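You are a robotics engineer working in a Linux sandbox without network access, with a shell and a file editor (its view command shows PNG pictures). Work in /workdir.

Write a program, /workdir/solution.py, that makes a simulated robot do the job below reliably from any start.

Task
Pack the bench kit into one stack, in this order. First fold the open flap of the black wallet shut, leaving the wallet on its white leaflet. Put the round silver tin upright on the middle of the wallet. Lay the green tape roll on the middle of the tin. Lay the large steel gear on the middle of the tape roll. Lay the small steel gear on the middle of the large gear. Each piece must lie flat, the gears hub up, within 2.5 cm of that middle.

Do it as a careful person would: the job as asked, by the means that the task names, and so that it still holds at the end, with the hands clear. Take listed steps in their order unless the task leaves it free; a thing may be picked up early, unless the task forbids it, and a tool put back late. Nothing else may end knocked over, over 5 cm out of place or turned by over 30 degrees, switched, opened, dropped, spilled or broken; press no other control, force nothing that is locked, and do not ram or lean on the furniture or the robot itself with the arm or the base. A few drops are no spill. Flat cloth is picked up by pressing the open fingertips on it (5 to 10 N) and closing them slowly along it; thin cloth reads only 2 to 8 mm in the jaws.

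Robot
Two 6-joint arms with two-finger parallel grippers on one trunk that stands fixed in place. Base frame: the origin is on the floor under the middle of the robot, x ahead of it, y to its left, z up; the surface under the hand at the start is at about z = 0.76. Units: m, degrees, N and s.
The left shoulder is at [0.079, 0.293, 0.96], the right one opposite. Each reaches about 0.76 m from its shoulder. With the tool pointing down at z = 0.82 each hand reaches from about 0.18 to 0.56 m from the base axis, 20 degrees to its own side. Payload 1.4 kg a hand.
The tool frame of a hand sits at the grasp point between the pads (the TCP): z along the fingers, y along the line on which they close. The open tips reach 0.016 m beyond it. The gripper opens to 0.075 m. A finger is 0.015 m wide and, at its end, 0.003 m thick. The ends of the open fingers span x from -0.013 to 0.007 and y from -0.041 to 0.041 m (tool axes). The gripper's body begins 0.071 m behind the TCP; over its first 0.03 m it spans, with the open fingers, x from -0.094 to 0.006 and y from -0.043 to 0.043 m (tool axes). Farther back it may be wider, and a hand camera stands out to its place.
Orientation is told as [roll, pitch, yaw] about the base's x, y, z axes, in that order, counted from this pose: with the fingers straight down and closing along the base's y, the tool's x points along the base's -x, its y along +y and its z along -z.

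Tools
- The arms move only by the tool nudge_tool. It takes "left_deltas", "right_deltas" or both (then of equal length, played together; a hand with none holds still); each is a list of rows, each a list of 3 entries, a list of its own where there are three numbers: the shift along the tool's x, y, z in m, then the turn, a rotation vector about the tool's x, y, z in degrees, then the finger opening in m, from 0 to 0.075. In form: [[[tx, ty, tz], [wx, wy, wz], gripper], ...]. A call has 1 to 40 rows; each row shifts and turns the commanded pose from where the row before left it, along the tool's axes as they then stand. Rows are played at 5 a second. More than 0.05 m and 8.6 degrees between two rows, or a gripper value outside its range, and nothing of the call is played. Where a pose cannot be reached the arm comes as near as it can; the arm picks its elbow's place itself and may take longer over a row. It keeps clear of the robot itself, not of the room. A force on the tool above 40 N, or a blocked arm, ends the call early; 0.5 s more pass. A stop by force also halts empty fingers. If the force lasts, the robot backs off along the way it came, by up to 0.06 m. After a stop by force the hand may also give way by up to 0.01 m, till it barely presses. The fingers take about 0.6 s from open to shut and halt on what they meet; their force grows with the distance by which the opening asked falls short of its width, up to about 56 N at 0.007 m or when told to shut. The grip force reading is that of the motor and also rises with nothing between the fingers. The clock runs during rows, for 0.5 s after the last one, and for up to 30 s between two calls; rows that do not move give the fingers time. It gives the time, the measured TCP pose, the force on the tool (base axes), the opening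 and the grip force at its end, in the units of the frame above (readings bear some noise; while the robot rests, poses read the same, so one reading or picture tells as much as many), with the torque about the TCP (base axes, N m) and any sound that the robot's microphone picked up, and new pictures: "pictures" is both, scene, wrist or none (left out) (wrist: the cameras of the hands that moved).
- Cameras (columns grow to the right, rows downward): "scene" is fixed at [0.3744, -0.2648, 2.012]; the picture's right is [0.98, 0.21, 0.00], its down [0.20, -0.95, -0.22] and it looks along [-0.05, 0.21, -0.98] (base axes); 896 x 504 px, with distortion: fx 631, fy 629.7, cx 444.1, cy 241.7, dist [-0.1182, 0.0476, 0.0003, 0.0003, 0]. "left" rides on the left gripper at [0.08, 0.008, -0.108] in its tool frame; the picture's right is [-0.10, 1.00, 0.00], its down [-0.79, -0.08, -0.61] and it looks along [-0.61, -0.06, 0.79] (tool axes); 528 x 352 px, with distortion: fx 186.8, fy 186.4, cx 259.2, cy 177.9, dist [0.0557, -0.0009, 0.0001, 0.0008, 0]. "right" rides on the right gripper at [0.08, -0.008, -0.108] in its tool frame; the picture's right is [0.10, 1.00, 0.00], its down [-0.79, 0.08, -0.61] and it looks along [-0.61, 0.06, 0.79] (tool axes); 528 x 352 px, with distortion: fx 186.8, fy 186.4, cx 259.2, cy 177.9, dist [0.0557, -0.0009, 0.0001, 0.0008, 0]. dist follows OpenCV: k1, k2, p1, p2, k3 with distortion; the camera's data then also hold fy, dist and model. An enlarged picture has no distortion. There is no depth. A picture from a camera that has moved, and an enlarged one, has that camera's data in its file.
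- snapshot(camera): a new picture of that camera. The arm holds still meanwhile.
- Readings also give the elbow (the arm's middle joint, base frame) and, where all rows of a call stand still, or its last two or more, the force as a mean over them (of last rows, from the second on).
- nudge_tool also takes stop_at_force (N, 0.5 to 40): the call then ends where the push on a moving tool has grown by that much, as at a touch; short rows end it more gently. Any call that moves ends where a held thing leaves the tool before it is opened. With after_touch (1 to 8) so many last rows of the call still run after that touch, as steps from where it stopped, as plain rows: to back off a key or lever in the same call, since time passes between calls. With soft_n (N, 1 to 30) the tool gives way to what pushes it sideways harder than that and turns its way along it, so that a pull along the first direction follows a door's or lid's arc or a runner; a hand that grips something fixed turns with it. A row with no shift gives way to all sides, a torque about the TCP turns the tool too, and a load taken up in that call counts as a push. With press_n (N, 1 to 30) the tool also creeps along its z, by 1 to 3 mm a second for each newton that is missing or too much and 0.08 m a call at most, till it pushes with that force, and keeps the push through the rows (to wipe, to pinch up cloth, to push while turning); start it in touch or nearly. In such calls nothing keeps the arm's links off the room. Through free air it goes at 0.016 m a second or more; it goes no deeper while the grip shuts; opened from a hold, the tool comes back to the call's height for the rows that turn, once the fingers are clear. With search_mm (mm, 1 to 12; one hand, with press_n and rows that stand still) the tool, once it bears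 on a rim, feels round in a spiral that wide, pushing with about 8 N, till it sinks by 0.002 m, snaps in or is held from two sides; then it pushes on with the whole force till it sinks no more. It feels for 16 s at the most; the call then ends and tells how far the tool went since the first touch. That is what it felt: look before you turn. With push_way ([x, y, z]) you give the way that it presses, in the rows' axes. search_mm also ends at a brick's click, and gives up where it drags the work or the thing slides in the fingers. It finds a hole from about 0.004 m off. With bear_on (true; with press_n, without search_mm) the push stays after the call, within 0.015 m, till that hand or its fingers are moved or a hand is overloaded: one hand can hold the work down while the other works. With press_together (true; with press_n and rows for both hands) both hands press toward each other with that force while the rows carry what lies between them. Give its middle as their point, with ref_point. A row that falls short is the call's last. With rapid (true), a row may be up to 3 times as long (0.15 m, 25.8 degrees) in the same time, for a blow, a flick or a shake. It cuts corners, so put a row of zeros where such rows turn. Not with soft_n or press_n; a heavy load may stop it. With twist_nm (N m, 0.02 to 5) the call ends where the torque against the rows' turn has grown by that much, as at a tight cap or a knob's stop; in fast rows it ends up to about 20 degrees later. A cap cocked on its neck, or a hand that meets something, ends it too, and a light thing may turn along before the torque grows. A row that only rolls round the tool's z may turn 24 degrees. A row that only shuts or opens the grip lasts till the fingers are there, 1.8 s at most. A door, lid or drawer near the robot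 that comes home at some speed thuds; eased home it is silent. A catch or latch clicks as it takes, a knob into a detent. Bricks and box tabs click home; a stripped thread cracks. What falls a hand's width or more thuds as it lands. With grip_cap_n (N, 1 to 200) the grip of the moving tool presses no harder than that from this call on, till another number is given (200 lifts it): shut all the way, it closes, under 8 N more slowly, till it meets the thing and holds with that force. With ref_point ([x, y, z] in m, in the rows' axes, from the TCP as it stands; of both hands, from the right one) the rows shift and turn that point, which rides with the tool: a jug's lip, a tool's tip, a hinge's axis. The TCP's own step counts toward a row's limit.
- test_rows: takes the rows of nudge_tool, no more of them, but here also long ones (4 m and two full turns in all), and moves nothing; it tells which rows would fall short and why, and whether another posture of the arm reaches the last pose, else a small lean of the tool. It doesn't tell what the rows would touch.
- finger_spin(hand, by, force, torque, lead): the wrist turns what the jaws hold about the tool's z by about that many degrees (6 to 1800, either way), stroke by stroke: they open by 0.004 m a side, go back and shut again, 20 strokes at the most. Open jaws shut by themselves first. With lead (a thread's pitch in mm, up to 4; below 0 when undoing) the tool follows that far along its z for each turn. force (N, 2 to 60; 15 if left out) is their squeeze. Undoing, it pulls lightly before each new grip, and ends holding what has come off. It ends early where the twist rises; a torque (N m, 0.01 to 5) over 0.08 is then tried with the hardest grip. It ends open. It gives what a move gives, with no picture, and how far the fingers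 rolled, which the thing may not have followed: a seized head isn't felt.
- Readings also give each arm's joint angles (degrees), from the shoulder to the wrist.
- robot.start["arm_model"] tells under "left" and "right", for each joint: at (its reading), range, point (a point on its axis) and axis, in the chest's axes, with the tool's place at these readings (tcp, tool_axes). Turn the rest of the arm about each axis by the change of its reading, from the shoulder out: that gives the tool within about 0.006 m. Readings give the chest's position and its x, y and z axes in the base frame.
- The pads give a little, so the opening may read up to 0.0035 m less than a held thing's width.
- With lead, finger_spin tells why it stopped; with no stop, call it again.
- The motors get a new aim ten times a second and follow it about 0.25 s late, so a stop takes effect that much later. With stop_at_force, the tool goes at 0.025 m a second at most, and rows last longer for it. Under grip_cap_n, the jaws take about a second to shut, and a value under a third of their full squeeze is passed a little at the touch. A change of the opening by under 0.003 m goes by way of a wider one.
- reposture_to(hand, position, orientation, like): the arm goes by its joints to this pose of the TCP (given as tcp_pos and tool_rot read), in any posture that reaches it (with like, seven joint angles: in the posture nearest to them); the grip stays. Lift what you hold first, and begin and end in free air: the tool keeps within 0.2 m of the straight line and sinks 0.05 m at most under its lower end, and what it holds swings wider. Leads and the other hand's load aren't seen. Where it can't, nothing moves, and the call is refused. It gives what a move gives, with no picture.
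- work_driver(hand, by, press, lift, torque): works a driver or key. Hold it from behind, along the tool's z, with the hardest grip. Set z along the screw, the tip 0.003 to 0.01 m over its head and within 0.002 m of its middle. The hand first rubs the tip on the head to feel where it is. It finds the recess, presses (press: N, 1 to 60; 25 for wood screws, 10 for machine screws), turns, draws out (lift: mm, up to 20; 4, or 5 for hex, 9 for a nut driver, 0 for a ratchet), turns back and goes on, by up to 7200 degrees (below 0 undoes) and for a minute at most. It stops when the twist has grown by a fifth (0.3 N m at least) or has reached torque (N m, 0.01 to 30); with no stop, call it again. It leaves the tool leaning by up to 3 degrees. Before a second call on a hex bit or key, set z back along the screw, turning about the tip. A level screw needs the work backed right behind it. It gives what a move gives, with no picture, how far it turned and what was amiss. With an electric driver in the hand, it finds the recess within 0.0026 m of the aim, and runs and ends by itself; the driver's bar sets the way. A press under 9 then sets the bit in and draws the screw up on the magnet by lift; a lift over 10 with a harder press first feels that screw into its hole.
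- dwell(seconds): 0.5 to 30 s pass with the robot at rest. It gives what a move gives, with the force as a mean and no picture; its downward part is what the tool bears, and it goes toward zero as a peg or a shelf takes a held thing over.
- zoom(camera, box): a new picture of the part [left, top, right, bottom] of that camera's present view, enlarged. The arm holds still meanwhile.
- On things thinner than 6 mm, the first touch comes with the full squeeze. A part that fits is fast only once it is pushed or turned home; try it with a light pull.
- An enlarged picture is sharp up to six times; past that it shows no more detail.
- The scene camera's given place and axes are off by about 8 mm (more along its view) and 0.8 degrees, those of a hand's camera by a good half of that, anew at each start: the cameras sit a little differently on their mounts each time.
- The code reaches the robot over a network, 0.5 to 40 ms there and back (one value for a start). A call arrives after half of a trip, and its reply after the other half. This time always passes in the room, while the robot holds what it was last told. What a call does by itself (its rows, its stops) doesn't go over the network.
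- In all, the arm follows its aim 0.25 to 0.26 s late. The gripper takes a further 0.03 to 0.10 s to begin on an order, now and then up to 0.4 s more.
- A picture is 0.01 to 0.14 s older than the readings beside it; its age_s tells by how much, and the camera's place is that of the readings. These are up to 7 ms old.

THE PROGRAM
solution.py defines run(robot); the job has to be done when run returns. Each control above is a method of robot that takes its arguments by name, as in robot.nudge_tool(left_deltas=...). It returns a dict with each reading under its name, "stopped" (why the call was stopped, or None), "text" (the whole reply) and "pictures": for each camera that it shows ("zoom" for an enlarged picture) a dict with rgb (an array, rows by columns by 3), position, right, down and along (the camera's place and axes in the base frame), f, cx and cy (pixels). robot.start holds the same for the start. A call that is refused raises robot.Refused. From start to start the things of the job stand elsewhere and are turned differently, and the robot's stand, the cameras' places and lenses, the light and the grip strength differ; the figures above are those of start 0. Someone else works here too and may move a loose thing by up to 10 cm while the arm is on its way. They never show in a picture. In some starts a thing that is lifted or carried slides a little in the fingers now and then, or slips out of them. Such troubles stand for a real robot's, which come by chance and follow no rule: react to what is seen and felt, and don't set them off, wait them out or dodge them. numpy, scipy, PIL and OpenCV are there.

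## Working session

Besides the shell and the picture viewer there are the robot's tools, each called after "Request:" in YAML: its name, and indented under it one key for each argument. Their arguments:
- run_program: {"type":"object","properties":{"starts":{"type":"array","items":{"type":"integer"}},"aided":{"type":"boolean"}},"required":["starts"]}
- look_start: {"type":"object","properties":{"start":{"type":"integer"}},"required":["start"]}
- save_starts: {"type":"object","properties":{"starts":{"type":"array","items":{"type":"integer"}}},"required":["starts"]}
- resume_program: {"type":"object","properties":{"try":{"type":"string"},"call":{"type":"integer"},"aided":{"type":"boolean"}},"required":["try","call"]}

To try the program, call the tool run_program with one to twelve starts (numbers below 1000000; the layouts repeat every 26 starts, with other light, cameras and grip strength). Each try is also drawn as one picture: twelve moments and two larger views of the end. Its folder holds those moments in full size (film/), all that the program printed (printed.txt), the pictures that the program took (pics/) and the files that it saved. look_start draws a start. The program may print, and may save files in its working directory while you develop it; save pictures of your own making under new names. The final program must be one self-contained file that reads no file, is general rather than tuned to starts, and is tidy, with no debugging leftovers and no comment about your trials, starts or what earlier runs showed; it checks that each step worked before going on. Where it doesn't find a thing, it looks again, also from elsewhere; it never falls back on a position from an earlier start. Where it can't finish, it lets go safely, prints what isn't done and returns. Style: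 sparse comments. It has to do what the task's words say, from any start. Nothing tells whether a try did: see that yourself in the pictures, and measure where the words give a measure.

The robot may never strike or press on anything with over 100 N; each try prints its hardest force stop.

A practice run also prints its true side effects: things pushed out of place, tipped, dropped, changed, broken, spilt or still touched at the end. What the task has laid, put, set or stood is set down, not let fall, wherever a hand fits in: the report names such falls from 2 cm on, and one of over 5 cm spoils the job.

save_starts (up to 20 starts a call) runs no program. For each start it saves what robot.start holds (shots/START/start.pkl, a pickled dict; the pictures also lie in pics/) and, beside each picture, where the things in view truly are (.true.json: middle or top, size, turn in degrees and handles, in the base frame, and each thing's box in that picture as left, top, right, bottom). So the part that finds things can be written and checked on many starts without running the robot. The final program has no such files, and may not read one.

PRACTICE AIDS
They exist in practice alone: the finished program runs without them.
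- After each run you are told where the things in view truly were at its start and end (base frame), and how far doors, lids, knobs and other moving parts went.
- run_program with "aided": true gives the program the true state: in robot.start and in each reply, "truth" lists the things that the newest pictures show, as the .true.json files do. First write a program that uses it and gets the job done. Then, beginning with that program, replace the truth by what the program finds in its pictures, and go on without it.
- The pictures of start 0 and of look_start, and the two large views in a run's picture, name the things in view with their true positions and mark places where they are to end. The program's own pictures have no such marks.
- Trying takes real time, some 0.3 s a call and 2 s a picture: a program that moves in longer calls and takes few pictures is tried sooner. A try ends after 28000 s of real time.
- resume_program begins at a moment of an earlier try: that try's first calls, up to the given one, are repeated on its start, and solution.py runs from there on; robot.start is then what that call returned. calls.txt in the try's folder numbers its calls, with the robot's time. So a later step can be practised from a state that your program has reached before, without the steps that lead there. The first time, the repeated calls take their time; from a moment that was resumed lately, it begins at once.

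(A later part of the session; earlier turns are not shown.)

```bash
cd /workdir && echo == 145; grep -A34 "PLAN large gear" runs/045_start145/log.txt | head -60 | cut -c1-170; echo == 114; grep -A45 "PLAN large gear" runs/045_start114/log.txt | head -70 | cut -c1-170
```

```text
== 145
PLAN large gear right 0.0 42 42
         move [ 0.3  2.  -2.2] [-0.1 -0.7  0.8]  lag [-0.02  0.23  0.42 -0.19] lead [ 0.2   0.62  0.34 -0.2 ] room 59
         move [ 0.7 -1.7  0.5] [-0.3 -0.1  0.6]  lag [-0.12  0.49  0.28 -0.03] lead [-0.2   0.64  0.19 -0.1 ] room 59
         move [-2.1  1.1 -1.3] [ 0.4 -0.5  1. ]  lag [ 0.07  0.73 -0.07 -0.06] lead [ 0.2   0.66  0.34 -0.2 ] room 59
         move [-1.3 -2.2 -1.6] [0.9 0.3 1.6]  lag [ 0.01  0.72 -0.93  0.36] lead [-0.2   0.68 -0.34  0.01] room 59
         move [-0.1  1.3  1.6] [ 0.9 -0.2  1. ]  lag [ 0.06  0.73  0.47 -0.68] lead [ 0.2   0.68  0.34 -0.2 ] room 53
see large gear 0.669 off [ -1.5   4.  -11.2] lean [-1.2  2.2]
         move [-1.4  0.1 -0.7] [ 1.4 -0.3  1.3]  lag [ 0.22  0.7   0.17 -0.47] lead [ 0.2   0.74  0.34 -0.2 ] room 58
see large gear 0.776 off [-1.  -1.2  1. ] lean [-1.1  2.4]
         nudge [-0.3  0.2 -0.8] [ 1.5 -0.3  1.5]  lag [-0.34  0.62  0.21 -0.47] lead [-0.2   0.74  0.6  -0.89] room 58
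         nudge [0.4 0.2 0.6] [ 1.5 -0.3  1.5] c lag [-0.36  0.73  0.36 -0.66] lead [-0.26  0.74  0.66 -0.96] room 58
      lower 7.2(-0.8) 0.6(0.6) [0.4 0.2]
at grip [0.441 0.164 0.631] [-3.   0.   4.1]
gripped 50.8
         move [-4.8  0.  -3.4] [ 3.2 -0.3  2.7]  lag [ 0.1  -1.04 -0.16 -1.55] lead [ 0.2  -0.73 -0.34  0.2 ] room 58
         move [ -4.   -3.1 -10.9] [4.6 0.8 4.8]  lag [ 0.15  0.31 -1.08 -0.79] lead [ 0.2   0.98 -0.34  0.2 ] room 39
see large gear 0.63 off [ 2.7  1.6 -0.4] lean [-0.3  1.5]
see green tape roll 0.916 off [-2.6 -0.3 -9.2] lean [-0.9  1.5]
drift right [-3.6 -7.  -0. ]
place 0 miss [ 21.3  13.4 -46.4] tip [-0.575  0.021]
         move [ 0.1  0.3 -6. ] [4.6 0.7 6.9]  lag [ 0.03 -0.4   1.51 -1.94] lead [ 0.2   1.03  0.34 -0.2 ] room 25
see large gear 0.667 off [-2.1 -0.9  0.5] lean [-2.   3.6]
see green tape roll 0.852 off [-1.  -0.5  1.6] lean [-0.8  1.7]
place 1 miss [ 1.6  0.3 -9.6] tip [ 1.3 -1.9]
         nudge [ 2.9 -1.4 -1.8] [3.6 1.2 7.6]  lag [-0.09  0.41  1.1  -1.23] lead [-0.2   1.05  1.49 -1.35] room 20
see large gear 0.717 off [-0.77  -0.148  0.365] lean [-2.5  4.4]
see green tape roll 0.922 off [-6.5 -6.2 -0.1] lean [-1.3  2.3]
place 2 miss [-8.1 -4.4 -0.9] tip [ 1.2 -2.1]
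         move [-1.9 -1.  -2.2] [4.2 1.5 8. ]  lag [-0.21 -1.99  0.87 -1.91] lead [-0.19 -1.02  0.34 -0.2 ] room 28
see large gear 0.665 off [ 0.983  0.222 -0.411] lean [-2.1  4.2]
see green tape roll 0.913 off [-5.1 -1.2  0.9] lean [-1.2  1.9]
place 3 miss [ -3.8  -0.3 -13.5] tip [ 1.  -2.3]
         nudge [0.8 1.6 6.4] [4.  0.9 5.9]  lag [ 0.02 -1.73  0.44 -1.15] lead [ 0.2  -2.18  1.49 -1.35] room 27
         rest [ 0.1 -0.1 -1. ]
         nudge [ 0.7 -1.2  7.3] [3.7 1.4 3.8]  lag [-0.13  0.09  0.59 -1.7 ] lead [-0.2  -0.66  1.49 -1.35] room 26
== 114
PLAN large gear right 0.0 30 30
         move [-0.8  0.7 -2.4] [ 0.3 -0.2  0.9]  lag [-0.26  0.15  0.56 -0.62] lead [ 0.04  0.6   0.34 -0.2 ] room 62
         move [-0.4 -0.7  0.9] [0.4 0.  0.5]  lag [-0.29  0.49  0.69 -0.83] lead [-0.2   0.63  0.34 -0.2 ] room 62
         move [-0.7 -0.3  1.2] [0.6 0.1 0.1]  lag [-0.35  0.8   0.4  -0.6 ] lead [-0.2   0.66  0.34 -0.2 ] room 62
         move [-0.7 -1.  -0.2] [0.9 0.4 0.2]  lag [-0.19  0.51  0.73 -1.14] lead [-0.2   0.66  0.34 -0.2 ] room 57
see large gear 0.755 off [-13.1  -6.7 -15.4] lean [-3.5  4.9]
         move [-2.7  0.9 -1.3] [1.8 0.1 0.6]  lag [ 0.04  0.85 -0.2  -0.15] lead [ 0.2   0.73  0.34 -0.2 ] room 63
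         nudge [-1.2 -0.6 -1.7] [2.2 0.3 1.2]  lag [-0.22  0.64 -0.73  0.17] lead [-0.2   0.73 -0.34  0.2 ] room 64
see large gear 0.833 off [-0.1 -1.5  3. ] lean [-3.6  5.1]
         nudge [ 0.  -1.8 -0.8] [2.2 1.  1.5]  lag [-0.01  0.63  0.05 -0.44] lead [-0.2   0.73  0.34 -0.33] room 63
         nudge [-1.6 -0.6 -0.4] [2.2 1.  1.5] c lag [ 0.19  0.79  0.3  -1.16] lead [ 0.2   0.73  0.83 -1.03] room 64
      lower 7.2(-0.8) -0.4(-0.4) [-1.6 -0.6]
at grip [-1.6 -0.6 -0.4] [-1.7 -1.6  4. ]
gripped 50.8
         move [-1.1 -0.5 -2. ] [2.6 1.2 2.2]  lag [ 0.21 -1.24 -0.17 -0.61] lead [ 0.2  -0.73 -0.34  0.2 ] room 64
         move [-3.4 -1.5 -8. ] [3.8 1.7 4.3]  lag [ 0.1   0.27 -0.73 -0.8 ] lead [ 0.2   0.98 -0.34  0.2 ] room 25
see large gear 0.68 off [-1.6 -0.6 -0.6] lean [-0.642  0.48 ]
see green tape roll 0.923 off [ -8.   -7.2 -12.4] lean [-4.   4.5]
drift right [18.1 -0.  -0. ]
place 0 miss [  5.4   1.3 -53.3] tip [-3.3  4. ]
         rest [-0.5 -0.1 -1.8]
         move [ 1.7  1.7 13.8] [3.2 1.1 2.2]  lag [ 0.11  0.39 -0.31 -0.64] lead [ 0.2  -1.03  0.34 -0.2 ] room 11
see large gear 0.732 off [-0.077 -0.18   0.305] lean [-4.1  4.3]
see green tape roll 0.92 off [5.6 2.5 3.8] lean [-4.   4.8]
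place 1 miss [  3.8   0.6 -26.7] tip [0.174 0.479]
         rest [-0.2  0.4  6.6]
         move [ 2.   0.  11.8] [2.5 1.1 0.1]  lag [-0.19  0.9  -1.37  0.12] lead [-0.2  -1.04  0.34 -0.2 ] room 6
see large gear 0.723 off [-0.209  0.025  0.17 ] lean [-3.7  4.5]
see green tape roll 0.925 off [6.7 1.8 1.3] lean [-3.8  4.8]
place 2 miss [  4.6   1.5 -27.1] tip [-0.162  0.349]
         rest [1.4 0.7 2.1]
         move [-1.3 -1.5 -0.5] [2.9 1.6 0.3]  lag [-0.13 -0.96  0.25 -1.27] lead [-0.2  -1.04  0.34 -0.2 ] room 5
see large gear 0.766 off [-0.328 -0.06  -0.04 ] lean [-3.6  4.7]
see green tape roll 0.935 off [1.8 0.8 0.1] lean [-3.9  5.1]
place 3 miss [  3.9   2.5 -16. ] tip [-0.254  0.318]
         rest [ 4.1  2.5 15.4]
         nudge [-2.   0.8 -6.4] [3.6 1.3 2.4]  lag [-0.01  1.43 -2.36  0.65] lead [ 0.2   1.06 -0.34  0.2 ] room 2
         rest [11.8  6.2 10.9]
         nudge [ 6.2  2.8 -1.3] [1.5 0.3 2.9]  lag [-0.21  1.38 -1.93  3.27] lead [-0.2   1.06 -0.34  0.2 ] room -1
see large gear 0.792 off [0.355 0.202 0.172] lean [-3.2  3.9]
   poor 0.5
see green tape roll 0.712 off [18.5  7.7  0.2] lean [ -1.2 -12.4]
         TEXT stopped in row 25 (right hand): the arm was blocked; the commanded pose is now the measured one
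STOP 432.4 0.0505
         move [-3.2 -1.8 -6.7] [1.1 0.6 2.1]  lag [ 0.03 -1.43 -0.75 -0.12] lead [-0.02 -0.95 -0.34  0.2 ] room 29
         move [-5.6 -2.5 -3. ] [3.1 1.5 3.2]  lag [-0.2   0.42 -0.19 -0.92] lead [-0.2   0.72  0.34 -0.2 ] room 64
```

```bash
cd /workdir && echo == 157; grep -A80 "PLAN small gear" runs/045_start157/log.txt | cut -c1-170
```

```text
== 157
PLAN small gear left -60.0 48 52
         move [-0.1  0.1 -4.3] [ 0.1 -0.   1.5]  lag [ 0.08  0.19  0.17 -0.18] lead [ 0.2   0.63  0.34 -0.2 ] room 42
         move [-0.3  1.7 -0.4] [ 0.2 -0.6  1.6]  lag [-0.04  0.86 -0.96  0.62] lead [-0.2   0.66 -0.34  0.02] room 42
         move [-2.1 -1.9 -0.5] [0.9 0.  1.8]  lag [ 0.03  0.75 -0.89  0.38] lead [ 0.2   0.68 -0.34  0.2 ] room 42
         move [0.9 0.2 0.1] [ 0.6 -0.1  1.8]  lag [-0.17  0.57 -0.58  0.14] lead [-0.2   0.7  -0.34 -0.2 ] room 42
         move [-1.  -0.6 -0.1] [0.9 0.2 1.8]  lag [-0.01  0.53  0.17 -0.23] lead [ 0.08  0.7   0.34 -0.2 ] room 42
see small gear 0.692 off [ 4.  -1.7  4.8] lean [-1.8 -2.9]
         move [-0.7  0.6  0.6] [ 1.2 -0.   1.6]  lag [ 0.13  0.6   0.46 -0.81] lead [ 0.2   0.69  0.34 -0.2 ] room 41
see small gear 0.79 off [-0.672  0.187  0.747] lean [-1.9 -2.8]
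         nudge [-0.1 -0.4 -0.8] [1.2 0.1 1.9]  lag [ 0.25  0.59 -0.06  0.27] lead [ 0.2   0.69  0.86 -1.28] room 41
         nudge [-1.1  1.4  0.4] [1.2 0.1 1.9] c lag [-0.01  0.64  0.14 -0.6 ] lead [-0.2   0.71  0.34 -0.28] room 41
      lower 7.2(-0.8) 0.4(0.4) [-1.1  1.4]
at grip [-1.1  1.4  0.4] [-3.6 -1.   3.1]
gripped 38.6
         move [-1.4  0.7 -1.3] [ 1.7 -0.2  2.3]  lag [ 0.12 -1.12 -0.36 -0.31] lead [ 0.02 -0.69 -0.34  0.2 ] room 41
         move [-2.5  0.4 -7.6] [ 2.6 -0.3  4.4]  lag [ 0.14  0.51 -0.77 -0.77] lead [ 0.2   1.01 -0.34 -0.2 ] room 37
see small gear 0.691 off [-1.5  0.6 -0.1] lean [-0.6 -2.3]
see large gear 0.651 off [ 0.5 -3.7  4.1] lean [-0.4 -1.2]
drift left [-5.1 -4.4  0. ]
place 0 miss [ 35.4 -19.2 -38.6] tip [0.3 1.1]
         move [ -3.2   1.2 -13.5] [ 3.7 -0.7  6.5]  lag [ 0.09 -0.4  -0.33 -0.83] lead [ 0.2   0.64  0.34 -0.2 ] room 9
see small gear 0.778 off [-0.453 -0.205 -0.026] lean [0.14  0.918]
see large gear 0.713 off [1.1 1.8 1.2] lean [-0.6 -1.1]
place 1 miss [ 5.4  0.5 -2. ] tip [-0.7 -2. ]
         move [-0.4  1.5 -5.7] [ 3.8 -1.2  8. ]  lag [-0.17  1.09 -2.19  0.55] lead [-0.2   1.1  -0.34  0.2 ] room 8
see small gear 0.765 off [ 0.016  0.128 -0.009] lean [-0.11   0.312]
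see large gear 0.73 off [ 1.4  3.2 -0.7] lean [-0.5 -1.1]
place 2 miss [  2.1   1.4 -11.8] tip [-0.4 -1.4]
         nudge [ 5.9 -3.5 -2.4] [ 1.7 -0.   8. ]  lag [-0.28 -0.84  3.01 -0.92] lead [-0.2   1.11  1.49 -1.35] room 6
see small gear 0.777 off [ 0.169 -0.427  0.366] lean [-0.247  0.194]
see large gear 0.734 off [-6.6  2.2 -0. ] lean [-0.352 -0.673]
place 3 miss [-12.5   6.1   0.1] tip [-0.105 -0.867]
         move [-3.  -0.4 -1.6] [2.8 0.1 8. ]  lag [ 0.03 -1.58  0.01 -0.91] lead [ 0.2  -1.09  0.34 -0.2 ] room 11
see small gear 0.758 off [-0.059 -0.043 -0.531] lean [0.073 0.88 ]
see large gear 0.693 off [-15.9  -2.5   0.9] lean [-0.3 -1.2]
         move [-2.3  0.3 -2.4] [ 3.6 -0.   8. ]  lag [ 0.02 -1.64  0.31 -1.44] lead [ 0.2  -1.01  0.34 -0.2 ] room 37
see small gear 0.669 off [-0.109  0.313  0.251] lean [-1.2 -1.9]
see large gear 0.665 off [-19.6   0.6   5. ] lean [-0.6 -1.3]
drift left [-26.4  -3.    0. ]
place 4 miss [ 15.3 -14.6 -42.6] tip [0.644 0.58 ]
         move [-2.   1.  -3.8] [ 4.3 -0.4  8. ]  lag [ 0.04  0.73 -0.71 -0.52] lead [ 0.2   1.06  0.34 -0.2 ] room 22
see small gear 0.75 off [ 0.09  -0.062  0.199] lean [0.025 0.356]
see large gear 0.735 off [ 0.6  1.1 -0.9] lean [-0.4 -1.1]
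place 5 miss [  3.1  -0.2 -14.1] tip [-0.4 -1.4]
         nudge [ 3.5 -0.7  0.8] [ 3.1 -0.1  7.7]  lag [-0.27  0.83 -1.41 -0.24] lead [-0.2   1.07 -0.34 -1.35] room 19
         nudge [-0.5 -1.  -0.6] [3.2 0.2 8. ]  lag [-0.03 -1.4   0.72 -1.16] lead [ 0.2  -1.07  1.49 -1.35] room 19
see small gear 0.784 off [-0.081 -0.028  0.177] lean [0.5 1.2]
see large gear 0.72 off [-1.8  0.   1. ] lean [-0.5 -1. ]
place 6 miss [-0.94   0.951 -0.4  ] tip [-1.  -2.2]
         move [ 1.8 -1.6  3.5] [3.2 0.2 8. ] c lag [-0.07 -1.35  0.05  0.07] lead [ 0.13 -1.06  0.34 -0.2 ] room 20
         move [ 4.6 -1.7  7.5] [1.6 0.8 5.9]  lag [-0.1  -1.28  0.46  0.34] lead [ 0.01 -1.02  0.34 -0.2 ] room 27
scene wallet 0.945 [ 0.619 -0.046  0.771] yaw -74.0 angle 0.0
stacked? small gear 0.85 [ 9.8 -1.4 62.7]
      on large gear 0.864 [ 0.7 -0.6 16. ]
The wallet is shut and all four pieces are stacked on it.
Not done: keeping the wallet in its place on the leaflet (it has slid 6 cm).
```

```bash
cd /workdir && ls && wc -l *.py && cat task.py
```

```text
__pycache__
a.txt
arm.py
b.txt
bench.pkl
build.py
built.py
dbg.py
dev.py
dev_solution.py
ends.py
eyes.py
fits.pkl
fold.py
last.sh
lib0.py
m.png
m1.png
m2.png
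mont.py
old
pics
plot.py
runs
shots
solution.py
srch.py
start0
summ.py
t_b2.py
t_bath.py
t_bench.py
t_body.py
t_brute.py
t_c.py
t_cal.py
t_cal2.py
t_chroma.py
t_crop.py
t_ctl.py
t_dim.py
t_fing.py
t_fing2.py
t_fit.py
t_gnd.py
t_gnd2.py
t_grip.py
t_hand.py
t_jug.py
t_l1.py
t_l2.py
t_lag.py
t_lag2.py
t_lag3.py
t_lag4.py
t_lag5.py
t_lag6.py
t_lag7.py
t_marg.py
t_marg2.py
t_mk.py
t_near.py
t_near2.py
t_neg.py
t_one.py
t_pinch.py
t_plan.py
t_q.py
t_reach.py
t_refit.py
t_refit2.py
t_reg.py
t_regw.py
t_ring.py
t_scale.py
t_small.py
t_small2.py
t_srch.py
t_stk.py
t_tab.py
t_tall.py
t_trk.py
t_und.py
t_view.py
t_w4.py
t_w5.py
t_w6.py
t_w7.py
t_wal.py
t_wal2.py
t_wal3.py
t_walk.py
task.py
vis.py
wal.py
   384 arm.py
    37 build.py
  1870 built.py
    28 dbg.py
    14 dev.py
     7 dev_solution.py
    10 ends.py
   248 eyes.py
   221 fold.py
   106 lib0.py
    13 mont.py
     9 plot.py
     7 solution.py
    49 srch.py
    10 summ.py
    19 t_b2.py
    16 t_bath.py
    13 t_bench.py
    34 t_body.py
    22 t_brute.py
    11 t_c.py
    21 t_cal.py
     9 t_cal2.py
    13 t_chroma.py
     9 t_crop.py
    22 t_ctl.py
    25 t_dim.py
    18 t_fing.py
    35 t_fing2.py
    26 t_fit.py
    14 t_gnd.py
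    27 t_gnd2.py
    30 t_grip.py
    15 t_hand.py
    20 t_jug.py
    11 t_l1.py
    18 t_l2.py
    17 t_lag.py
    20 t_lag2.py
    21 t_lag3.py
    12 t_lag4.py
    17 t_lag5.py
    19 t_lag6.py
    31 t_lag7.py
     8 t_marg.py
    20 t_marg2.py
    23 t_mk.py
    10 t_near.py
    11 t_near2.py
    12 t_neg.py
     9 t_one.py
    11 t_pinch.py
    26 t_plan.py
    16 t_q.py
     9 t_reach.py
    16 t_refit.py
    11 t_refit2.py
    14 t_reg.py
    12 t_regw.py
    16 t_ring.py
    18 t_scale.py
    25 t_small.py
    16 t_small2.py
    12 t_srch.py
    21 t_stk.py
     5 t_tab.py
    15 t_tall.py
    16 t_trk.py
    22 t_und.py
    49 t_view.py
    17 t_w4.py
    15 t_w5.py
     7 t_w6.py
     7 t_w7.py
    23 t_wal.py
    10 t_wal2.py
    15 t_wal3.py
    16 t_walk.py
   468 task.py
   394 vis.py
   158 wal.py
  5131 total
from eyes import *

STEEP = 112
CORNER = np.array([0.0065, 0, 0.0155])
TIP_GAP = {TIN: 0.008, TAPE: 0.004, LARGE: 0.0012, SMALL: 0.0012}


def around(angle):
    """The angles that a flap may have by now; it rises when the base is pressed down."""
    return angle + np.arange(-28, 8, 7)


def grip_pose(piece, foot, heading, tilt):
    """The hand's pose for holding a piece that stands at foot."""
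    axes = tool_axes(heading, tilt)
    pos = foot - axes @ [-0.002, 0, 0.008 if piece.teeth else 0.002]
    return Pose([*pos[:2], foot[2] + TIP_GAP[piece] - (axes @ CORNER)[2]], axes)


def forward_of(pose):
    return unit(np.cross(pose.axes[:, 1], UP))


def lookout(grip):
    """Where the hand's camera has a good view of what is to be gripped."""
    return moved(grip, 0.075 * UP - 0.02 * forward_of(grip))


def plan_grip(arms, piece, foot, seat, ground, failed):
    """The arm, heading and tilts for taking a piece from its foot to a seat without tipping it, or None."""
    plans = []
    for arm, tilt in product(arms, range(6, 49, 3)):
        farthest = seat + arm.drift + 0.01 * unit((seat - arm.chain.points[0]) * [1, 1, 0])
        ends = {extra: grip_pose(piece, farthest, arm.heading(seat), tilt + extra) for extra in (0, 2, 4, 6, 9)}
        rooms = {extra: arm.chain.margin(end, moved(end, 0.02 * UP)) for extra, end in ends.items()}
        for turned in range(-60, 61, 15) if max(rooms.values()) > 3 else ():
            heading = arm.heading(foot) + turned
            start = grip_pose(piece, foot, heading, tilt)
            near = arm.chain.margin(*(moved(start, arm.drift + up * UP) for up in (0, 0.04)))
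            if near > 3:
                cloud = [start.apply(HULL), arm.chain.forearm(start)]
                cloud += [cloud[0] - 0.035 * forward_of(start)] * (piece is TIN)
                outward = turned * arm.outward < 0
                cost = (ground.risk(np.vstack(cloud)) + np.interp(tilt, [6, 24, 39, 48], [3.6, 0, 3, 8])
                        + abs(turned) * (0.3 if outward else 0.1)
                        + 3 * sum(other is arm and abs(way - heading) < 10 for other, way in failed))
                plans += [(cost + 3 * extra + np.interp(min(near, far), [3, 12, 24], [18, 4, 0]), arm, heading, tilt, extra)
                          for extra, far in rooms.items() if far > 3]
    blocked = set()
    for _, arm, heading, tilt, extra in sorted(plans, key=lambda plan: plan[0]):
        if (arm, heading, tilt) not in blocked:
            grip = grip_pose(piece, foot + arm.drift - [0.012, 0, 0.003], heading, tilt)
            back = forward_of(grip) * (-0.035 if piece is TIN else 0)
            if arm.reaches(arm.drawn_in(lookout(grip)), arm.drawn_in(moved(grip, back)), arm.drawn_in(grip)):
                return arm, heading, tilt, tilt + extra
            log("   blocked", arm.side, heading - arm.heading(foot), tilt)  #D
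            blocked |= {(arm, heading, more) for more in range(tilt, 49)}
    return None


def free_spot(arms, piece, places, ground):
    """A bare spot between known places on the bench that both hands reach well."""
    patch = box_points([-1, -1, 0], [1, 1, 0], 0.25) * (piece.radius + 0.025)
    spots = [np.r_[(a + t * (b - a))[:2], TABLE] for a, b in product(places, repeat=2) for t in (0, 0.25, 0.5)]
    return min(spots, key=lambda spot: ground.risk(spot + patch)
               + 300 * sum(abs(np.linalg.norm((spot - arm.chain.points[0])[:2]) - 0.45) for arm in arms))


class Folding:
    """Shuts the wallet: one hand pins its base while a finger of the other swings the flap over.

    A steep flap pushes an unpinned wallet along, so a hand on its own takes it the rest of the way in a pinch.
    """

    def __init__(self, eyes):
        self.eyes, self.arms = eyes, eyes.arms
        self.home, self.restored, self.room = None, 0, 0

    def run(self):
        angles, pressed, trouble = WIDE_OPEN, False, "it did not stay shut"
        for _ in range(11):
            try:
                wallet = self.eyes.find_wallet(angles)
                arm = min(self.arms, key=lambda arm: np.linalg.norm(wallet.pos - arm.chain.points[0]))
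                sight = self.eyes.inspect_wallet(arm, angles)
                if sight.angle > 55:
                    self.home, angles, pressed = self.home or wallet, ANY_ANGLE, False
                    self.home = tamper(self.home)  #D
                    self.fold(arm, sight)
                elif sight.angle > (10 if pressed else 4):
                    self.press(arm, sight)
                    pressed = True
                elif not self.restore(arm, sight):
                    return
            except Failed as error:
                fail(error)  #D
                trouble = error
                for arm in self.arms:
                    arm.back_off()
        raise Failed(f"folding the wallet did not work: {trouble}")

    def fold(self, first, sight):
        wallet, angle = self.eyes.wallet, sight.angle
        hinge = Pose([*sight.pose.pos[:2], wallet.pos[2]], wallet.axes)
        ground = Ground(self.eyes.scene, wallet.pos, wallet.pos)
        for x, radius in ((-0.08, 0.075), (-0.04, 0.075), (0, 0.055), (-0.055 * np.cos(np.radians(angle)), 0.05)):
            ground.clear(wallet.apply(np.array([x, 0, 0])), radius)
        ground.plan.origin += (hinge.pos - wallet.pos)[:2]
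        pinch = angle < STEEP + 15 and plan_pinch(first, hinge, angle, ground)
        if pinch:
            log("PINCH", pinch.info)  #D
            self.turn_over(pinch, self.come_near(pinch, sight, None, ground))
            return
        stroke, hold, until = plan_fold(self.arms, hinge, angle, ground, self.room)
        log(stroke.info, hold and hold.info, until)  #D
        other, last = stroke.arm.other, 25
        if hold:
            stroke.arm.park()
            self.pin(other, (sight if first is other else self.eyes.inspect_wallet(other, around(angle))).at(hold))
        else:
            other.park()
            if angle > STEEP + 7 and plan_pinch(first, hinge, STEEP + 5, ground):
                last = STEEP
        self.swing(stroke, self.come_near(stroke, sight, hold, ground), last, hold and until)

    def come_near(self, plan, sight, hold, ground):
        """Sight the wallet anew in the posture of the work, because the arm's errors change with it."""
        arm, angle = plan.arm, sight.angle
        arm.opening = OPEN
        arm.travel(viewpoint(arm, sight.at(plan.entry(angle)[0]), sight.pose, angle, hold, ground))
        sight = self.eyes.see_wallet(arm, sight.pose, around(angle), 0.045)
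        if sight.score < 0.55:
            raise Failed("the flap is not where it was seen")
        return sight

    def pin(self, arm, pose, opening=0.0):
        arm.opening = opening
        arm.travel(moved(pose, 0.04 * UP))
        if not arm.lower(pose.pos, 0.015):
            raise Failed("the hand did not meet the wallet")
        arm.press(0.002)
        log("pinned", (arm.pose.pos - pose.pos) * 1e3, arm.force)  #D

    def swing(self, stroke, sight, last, pinned_until):
        arm = stroke.arm
        outside, under = (sight.at(pose) for pose in stroke.entry(sight.angle))
        if arm.chain.margin(outside, under) < 2.5:
            self.room = stroke.room + 5
            raise Failed("the flap is farther off than it seemed")
        arm.move(arm.drawn_in(moved(outside, 0.04 * UP)), moved(outside, 0.012 * UP))
        arm.lower(outside.pos)
        peek(self.eyes, self.eyes.wallet.pos, "outside")  #D
        for t in (0.3, 0.6, 0.85, 1):
            arm.follow(moved(outside, t * (under.pos - outside.pos)))
        log("under", (arm.pose.pos - under.pos) * 1e3, arm.force)  #D
        peek(self.eyes, self.eyes.wallet.pos, "under")  #D
        for angle in np.linspace(sight.angle, last, 2 + int((sight.angle - last) / 7.5)):
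            if pinned_until and angle < pinned_until:
                peek(self.eyes, self.eyes.wallet.pos, "leave")  #D
                arm.other.withdraw()
                pinned_until = None
            pose = sight.at(stroke.at(angle, np.interp(angle, [35, 70], [0.01, 0])))
            if arm.chain.margin(pose) < 3:
                self.room = stroke.room + 5
                break
            arm.follow(pose)
        arm.move(arm.drawn_in(moved(arm.here, 0.03 * UP + 0.02 * sight.pose.axes[:, 0])), free=False)
        arm.back_off()
        arm.other.back_off()

    def turn_over(self, pinch, sight):
        arm = pinch.arm
        outside, astride = (sight.at(pose) for pose in pinch.entry(sight.angle))
        arm.move(arm.drawn_in(moved(outside, 0.03 * UP)), outside)
        arm.follow(astride)
        peek(self.eyes, self.eyes.wallet.pos, "astride")  #D
        try:
            arm.grip(0, grip_cap_n=10)
            log("pinched", arm.width * 1e3, (arm.pose.pos - astride.pos) * 1e3)  #D
            if arm.width < 0.003:
                raise Failed("the fingers missed the flap")
            for angle in np.linspace(sight.angle, pinch.until, 8)[1:]:
                arm.follow(sight.at(pinch.at(angle)))
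                peek(self.eyes, self.eyes.wallet.pos, "turn")  #D
        finally:
            arm.grip(0.045)
            arm.shift(-0.05 * arm.axes[:, 2], free=False)

    def press(self, arm, sight):
        """Ease the half-shut flap home with the fingertips."""
        spots = [sight.pose.apply(flap_frame(a).apply(np.array([0.075, 0, THICK]))) for a in np.linspace(sight.angle, 0, 7)]
        axes = sight.skew.T @ arm.upright([spots[-1], spots[0] + 0.04 * UP])
        poses = [Pose(spot - 0.016 * axes[:, 2], axes) for spot in spots]
        arm.opening = 0.0
        arm.travel(moved(poses[0], 0.03 * UP))
        for pose in poses[:-1]:
            arm.follow(moved(pose, 0.006 * UP))
        arm.lower(poses[-1].pos, 0.015, 0.0015)
        log("pressed", (arm.pose.pos - poses[-1].pos) * 1e3, arm.force)  #D
        arm.shift(0.04 * UP)

    def strayed(self):
        """The shift and the turn that would take the wallet back to where it lay before the folding."""
        wallet, home = self.eyes.wallet, self.home or self.eyes.wallet
        return home.apply(MIDDLE) - wallet.apply(MIDDLE), turn_of(home.axes @ wallet.axes.T)

    def restore(self, arm, sight):
        """Slide the shut wallet and its leaflet back if the folding has dragged them; False if it has not."""
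        back, spin = self.strayed()
        log("dragged", back * 1e3, np.degrees(spin[2]))  #D
        if np.linalg.norm(back) < 0.028 and abs(spin[2]) < 0.3 or self.restored == 2:
            return False
        self.restored += 1
        middle = sight.pose.apply(MIDDLE)
        axes = turn(-spin / 2) @ sight.skew.T @ arm.upright([middle, middle + back, middle + 0.05 * UP])
        self.pin(arm, Pose(middle - 0.016 * axes[:, 2], axes), 0.04)
        peek(self.eyes, self.eyes.wallet.pos, "restore")  #D
        arm.move(Pose(arm.pose.pos + back - 0.006 * UP, turn(spin) @ arm.axes), step=0.004, free=False)
        peek(self.eyes, self.eyes.wallet.pos, "restored")  #D
        arm.shift(0.04 * UP)
        return True


class Carry:
    """Takes one piece to its seat on the stack or, if no hand reaches both, to where the other can take it."""

    def __init__(self, eyes, piece, foot, seat, failed):
        ground = Ground(eyes.scene, eyes.wallet.pos, foot)
        ground.clear(foot, piece.radius + 0.012)
        plan = plan_grip(eyes.arms, piece, foot, seat, ground, failed)
        nearest = min(eyes.arms, key=lambda arm: np.linalg.norm(seat - arm.chain.points[0]))
        self.relay = plan is None or plan[0] is not nearest and plan[3] > plan[2]
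        if self.relay:
            seat = free_spot(eyes.arms, piece, [seat, *eyes.places.values()], ground)
            log("RELAY", seat)  #D
            plan = plan_grip(eyes.arms, piece, foot, seat, ground, failed)
            if plan is None or np.linalg.norm(seat - foot) < 0.03:
                raise Failed(f"no hand reaches both the {piece.name} and the stack")
        self.arm, self.heading, self.tilt, self.end_tilt = plan
        failed.append((self.arm, self.heading))
        log("PLAN", piece.name, self.arm.side, self.heading - self.arm.heading(foot), self.tilt, self.end_tilt)  #D
        self.eyes, self.piece, self.foot, self.seat = eyes, piece, foot + self.arm.drift, seat + self.arm.drift
        self.held = self.taken = None

    def run(self):
        try:
            self.pick()
            if self.relay:
                self.hand_over()
            else:
                self.place()
        except Failed:
            if self.taken:
                self.set_down(self.taken)
            raise
        finally:
            if self.taken:
                self.release()

    def hand_over(self):
        arm, taken = self.arm, self.taken
        spin = turn(np.radians(arm.heading(self.seat) - self.heading) * UP)
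        self.set_down(Pose([*self.seat[:2], taken.pos[2]], spin @ taken.axes))
        self.eyes.places[self.piece] = self.seat - arm.drift

    def grip_for(self, sight):
        lean = Pose(sight.pose.pos, turn(righting(UP, sight.pose.axes[:, 2])))
        return sight.command(lean @ grip_pose(self.piece, np.zeros(3), self.heading, self.tilt))

    def spot(self, guess, within):
        seen = self.eyes.see(self.arm, self.piece, guess, within)
        return seen and level_sight(self.arm, seen)

    def pick(self):
        arm, piece = self.arm, self.piece
        grip = grip_pose(piece, self.foot, self.heading, self.tilt)
        back = -forward_of(grip)
        arm.opening = OPEN
        arm.travel(arm.drawn_in(lookout(grip)))
        sight = self.spot(Pose(self.foot), 0.04)
        if not sight:
            raise Failed(f"the {piece.name} is not where it was seen")
        # The tin only just fits the jaws, so they come at it from behind.
        offset = 0.035 * back + 0.006 * UP if piece is TIN else (piece.height + 0.008) * UP
        ready = moved(self.grip_for(sight), offset)
        arm.move(arm.drawn_in(moved(ready, 0.035 * UP)), ready, step=0.015)
        arm.settle(ready.pos, 0.002, 0.004, 1)
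        first, sight = sight, self.spot(sight.expected(arm), 0.008)
        if not sight or np.linalg.norm(righting(*(s.expected(arm).axes[:, 2] for s in (first, sight)))) > 0.12:
            raise Failed(f"the {piece.name} has moved")
        grip = self.grip_for(sight)
        if piece is TIN:
            for way in (0.028, 0.018, 0.009, 0):
                arm.settle(grip.pos + way * back, 0.0009, 0.004, 2)
        else:
            arm.opening = min(OPEN, 2 * piece.radius + 0.018)
            arm.settle(np.r_[grip.pos[:2], arm.pose.pos[2]], 0.002, 0.01, 1)
            arm.lower(grip.pos)
        if arm.pose.pos[2] > grip.pos[2] + 0.0065:
            raise Failed(f"the fingers did not get down beside the {piece.name}")
        log("at grip", (arm.pose.pos - grip.pos) * 1e3, arm.force)  #D
        self.taken, self.held = arm.here, arm.pose.inverse() @ sight.expected(arm)
        self.held.pos[1] = 0
        arm.grip(0, grip_cap_n=35)
        log("gripped", arm.width * 1e3)  #D
        if arm.width > 2 * piece.radius + 0.002:
            arm.shift(0.003 * UP, free=False)
        self.check_grip()
        arm.shift(0.035 * UP, step=0.012)

    def check_grip(self):
        if abs(self.arm.width + 0.0015 - 2 * self.piece.radius) > 0.005:
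            raise Failed(f"the {self.piece.name} is not properly in the fingers")

    def look(self, guess, within):
        """Measure the piece in the hand and sight the seat below it, if that shows, in one picture."""
        arm, piece, eyes = self.arm, self.piece, self.eyes
        self.check_grip()
        below = None if piece is TIN else PIECES[PIECES.index(piece) - 1]
        top = Pose(below.height * UP if below else SEAT)
        under, hanging = guess @ top.inverse(), arm.pose @ self.held
        rim = circle(below.radius + within, 0, 0.02)[:, :3] if below else Wallet(0).slabs[0].apply(Wallet.rim[::9, :3])
        points = np.vstack([under.apply(rim), hanging.apply(circle(piece.radius, piece.face, 0.02)[:, :3])])
        view = eyes.hand_view(arm, points, 0.012 if below else 0.02)
        hanging = eyes.see(arm, piece, hanging, 0.006, view)
        if not hanging:
            raise Failed(f"the {piece.name} has slid too far in the fingers")
        self.held = arm.pose.inverse() @ hanging
        view.cover(*map(hanging.apply, piece.hulls))
        if below:
            seen = eyes.see(arm, below, under, within, view)
            sight = seen and level_sight(arm, seen)
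        else:
            sight = eyes.see_wallet(arm, under, [0], within, view)
        if not sight or not below and sight.score < 0.8:
            return None
        sight.pose = sight.pose @ top
        return sight

    def over(self, sight, gap, axes):
        """Where the tool has to be, in that attitude, for the piece to hang that high over its seat."""
        return Pose(sight.pose.pos + gap * UP - sight.skew @ axes @ self.held.pos, axes)

    def approach(self):
        """Carry the piece to where the camera sees the seat past it."""
        arm, wallet = self.arm, self.eyes.wallet
        end = grip_pose(self.piece, self.seat, arm.heading(self.seat), self.end_tilt)
        # The leaflet curls over the hinge, so from that side only the wallet's far end can be sighted.
        curled = self.piece is TIN and wallet.axes[:, 0] @ forward_of(end) < -0.4
        for height in (0.11, 0.13) if curled else (0.05, 0.1):
            arm.carry(arm.drawn_in(moved(end, height * (UP - 0.03 * (self.end_tilt - 27) * forward_of(end)))))
            sight = self.look(Pose(self.seat, wallet.axes), 0.035)
            if sight:
                drift = (sight.pose.pos - self.seat) * [1, 1, 0]
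                arm.drift, self.seat = arm.drift + drift, self.seat + drift
                log("drift", arm.side, arm.drift * 1e3)  #D
                return sight, curled
        raise Failed("the stack is not where it was seen")

    def place(self):
        """Bring the piece to within a hair of its seat; pressing it on would drag the stack."""
        arm, piece, sight, curled = self.arm, self.piece, None, False
        most_aside, most_gap = {TIN: (0.006, 0.0045), SMALL: (0.0035, 0.0027)}.get(piece, (0.005, 0.0035))
        for _ in range(12):
            if not sight:
                sight, curled = self.approach()
            tip = righting((arm.pose @ self.held).axes[:, 2], sight.expected(arm).axes[:, 2])
            dip = piece.radius * max(0, np.linalg.norm(tip) - 0.06)
            miss = self.over(sight, dip, arm.pose.axes).pos - arm.pose.pos
            aside, level, gap = np.hypot(*miss[:2]), np.linalg.norm(tip) < 0.2, -miss[2]
            log("place", _, "miss", miss * 1e3, "tip", np.degrees(tip)[:2])  #D
            if level and gap < most_gap and aside < most_aside:
                return
            if level and most_gap < gap < 0.026 and aside < 0.007:
                seated = arm.pose.pos + miss
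                for height in (0.008, 0.002) if gap > 0.012 else (0.002,):
                    arm.nudge(seated + height * UP)
                most_gap = min(most_gap + 0.0012, 0.009)
            else:
                self.line_up(sight, tip)
            fresh = self.look(sight.expected(arm), 0.008)
            if not curled:
                sight = fresh if fresh and np.linalg.norm(fresh.pose.pos - sight.pose.pos) < 0.01 else None
        raise Failed(f"the {piece.name} could not be lined up with the stack")

    def line_up(self, sight, tip):
        """Hang the piece a little over its seat, as level as the reach allows."""
        arm = self.arm
        for pitch in sorted(np.linspace(-0.16, 0.16, 17), key=abs):
            axes = turn(tip) @ arm.pose.axes @ turn([0, pitch, 0])
            pose = self.over(sight, 0.017, axes)
            if arm.chain.margin(pose) > 3 and self.over(sight, 0, axes).apply(BODY)[:, 2].min() > TABLE + 0.025:
                break
        else:
            raise Failed(f"the {self.piece.name} cannot be laid level from this grip")
        rise = pose.pos[2] - arm.pose.pos[2]
        between = moved(arm.here, rise * UP) if rise > 0 else moved(pose, -rise / 2 * UP)
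        arm.move(between, pose, step=0.01)

    def set_down(self, pose):
        """Stand the piece, if it is still held, where the hand in that pose has it on the bench."""
        arm = self.arm
        arm.grip(0)
        if arm.width > 0.006 and np.linalg.norm(arm.pose.pos - pose.pos) > 0.01:
            arm.move(arm.drawn_in(moved(arm.here, 0.03 * UP)))
            arm.carry(moved(pose, 0.04 * UP))
            arm.lower(pose.pos, 0.008)

    def release(self):
        arm, back = self.arm, -forward_of(self.arm.pose)
        if arm.width < 0.006:
            arm.back_off()
            return
        arm.grip(max(2 * self.piece.radius, arm.width) + 0.012)
        first = moved(arm.here, 0.006 * UP + 0.03 * back if self.piece is TIN else 0.02 * UP)
        arm.move(first, step=0.006, free=False)
        arm.move(arm.drawn_in(moved(first, 0.035 * UP + 0.02 * back)))


class Job:
    def __init__(self, robot):
        self.arms = [Arm(robot, "left"), Arm(robot, "right")]
        self.arms[1].other, self.arms[0].other = self.arms
        self.eyes = Eyes(robot, self.arms)
        self.folding, self.done = Folding(self.eyes), 0

    def run(self):
        self.eyes.park()
        for arm in self.arms:
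            self.eyes.calibrate(arm)
        self.folding.run()
        self.done = 1
        self.stack()

    def stack(self):
        begun, trouble, tried = 0, "it did not stay in place", {piece: [] for piece in PIECES}
        for _ in range(14):
            try:
                laid, seat, stray = self.eyes.count_stacked(begun)
                self.done = 1 + laid
                if laid == len(PIECES):
                    return
                piece, begun = PIECES[laid], max(begun, laid + 1)
                foot = self.eyes.find(piece) if stray is None else stray
                Carry(self.eyes, piece, foot, seat, tried[piece]).run()
            except Failed as error:
                fail(error)  #D
                trouble = error
                for arm in self.arms:
                    arm.back_off()
        raise Failed(trouble)


def run(robot):
    job = Job(robot)
    try:
        job.run()
        print("The wallet is shut and all four pieces are stacked on it.")
        slid = np.linalg.norm(job.folding.strayed()[0])
        if slid > 0.045:
            print(f"Not done: keeping the wallet in its place on the leaflet (it has slid {100 * slid:.0f} cm).")
    except Failed as error:
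        steps = ["folding the wallet"] + [f"stacking the {piece.name}" for piece in PIECES]
        print(f"Not done: {', '.join(steps[job.done:])} ({error}).")
        for arm in job.arms:
            with suppress(Failed):
                arm.back_off()
                arm.park()
```

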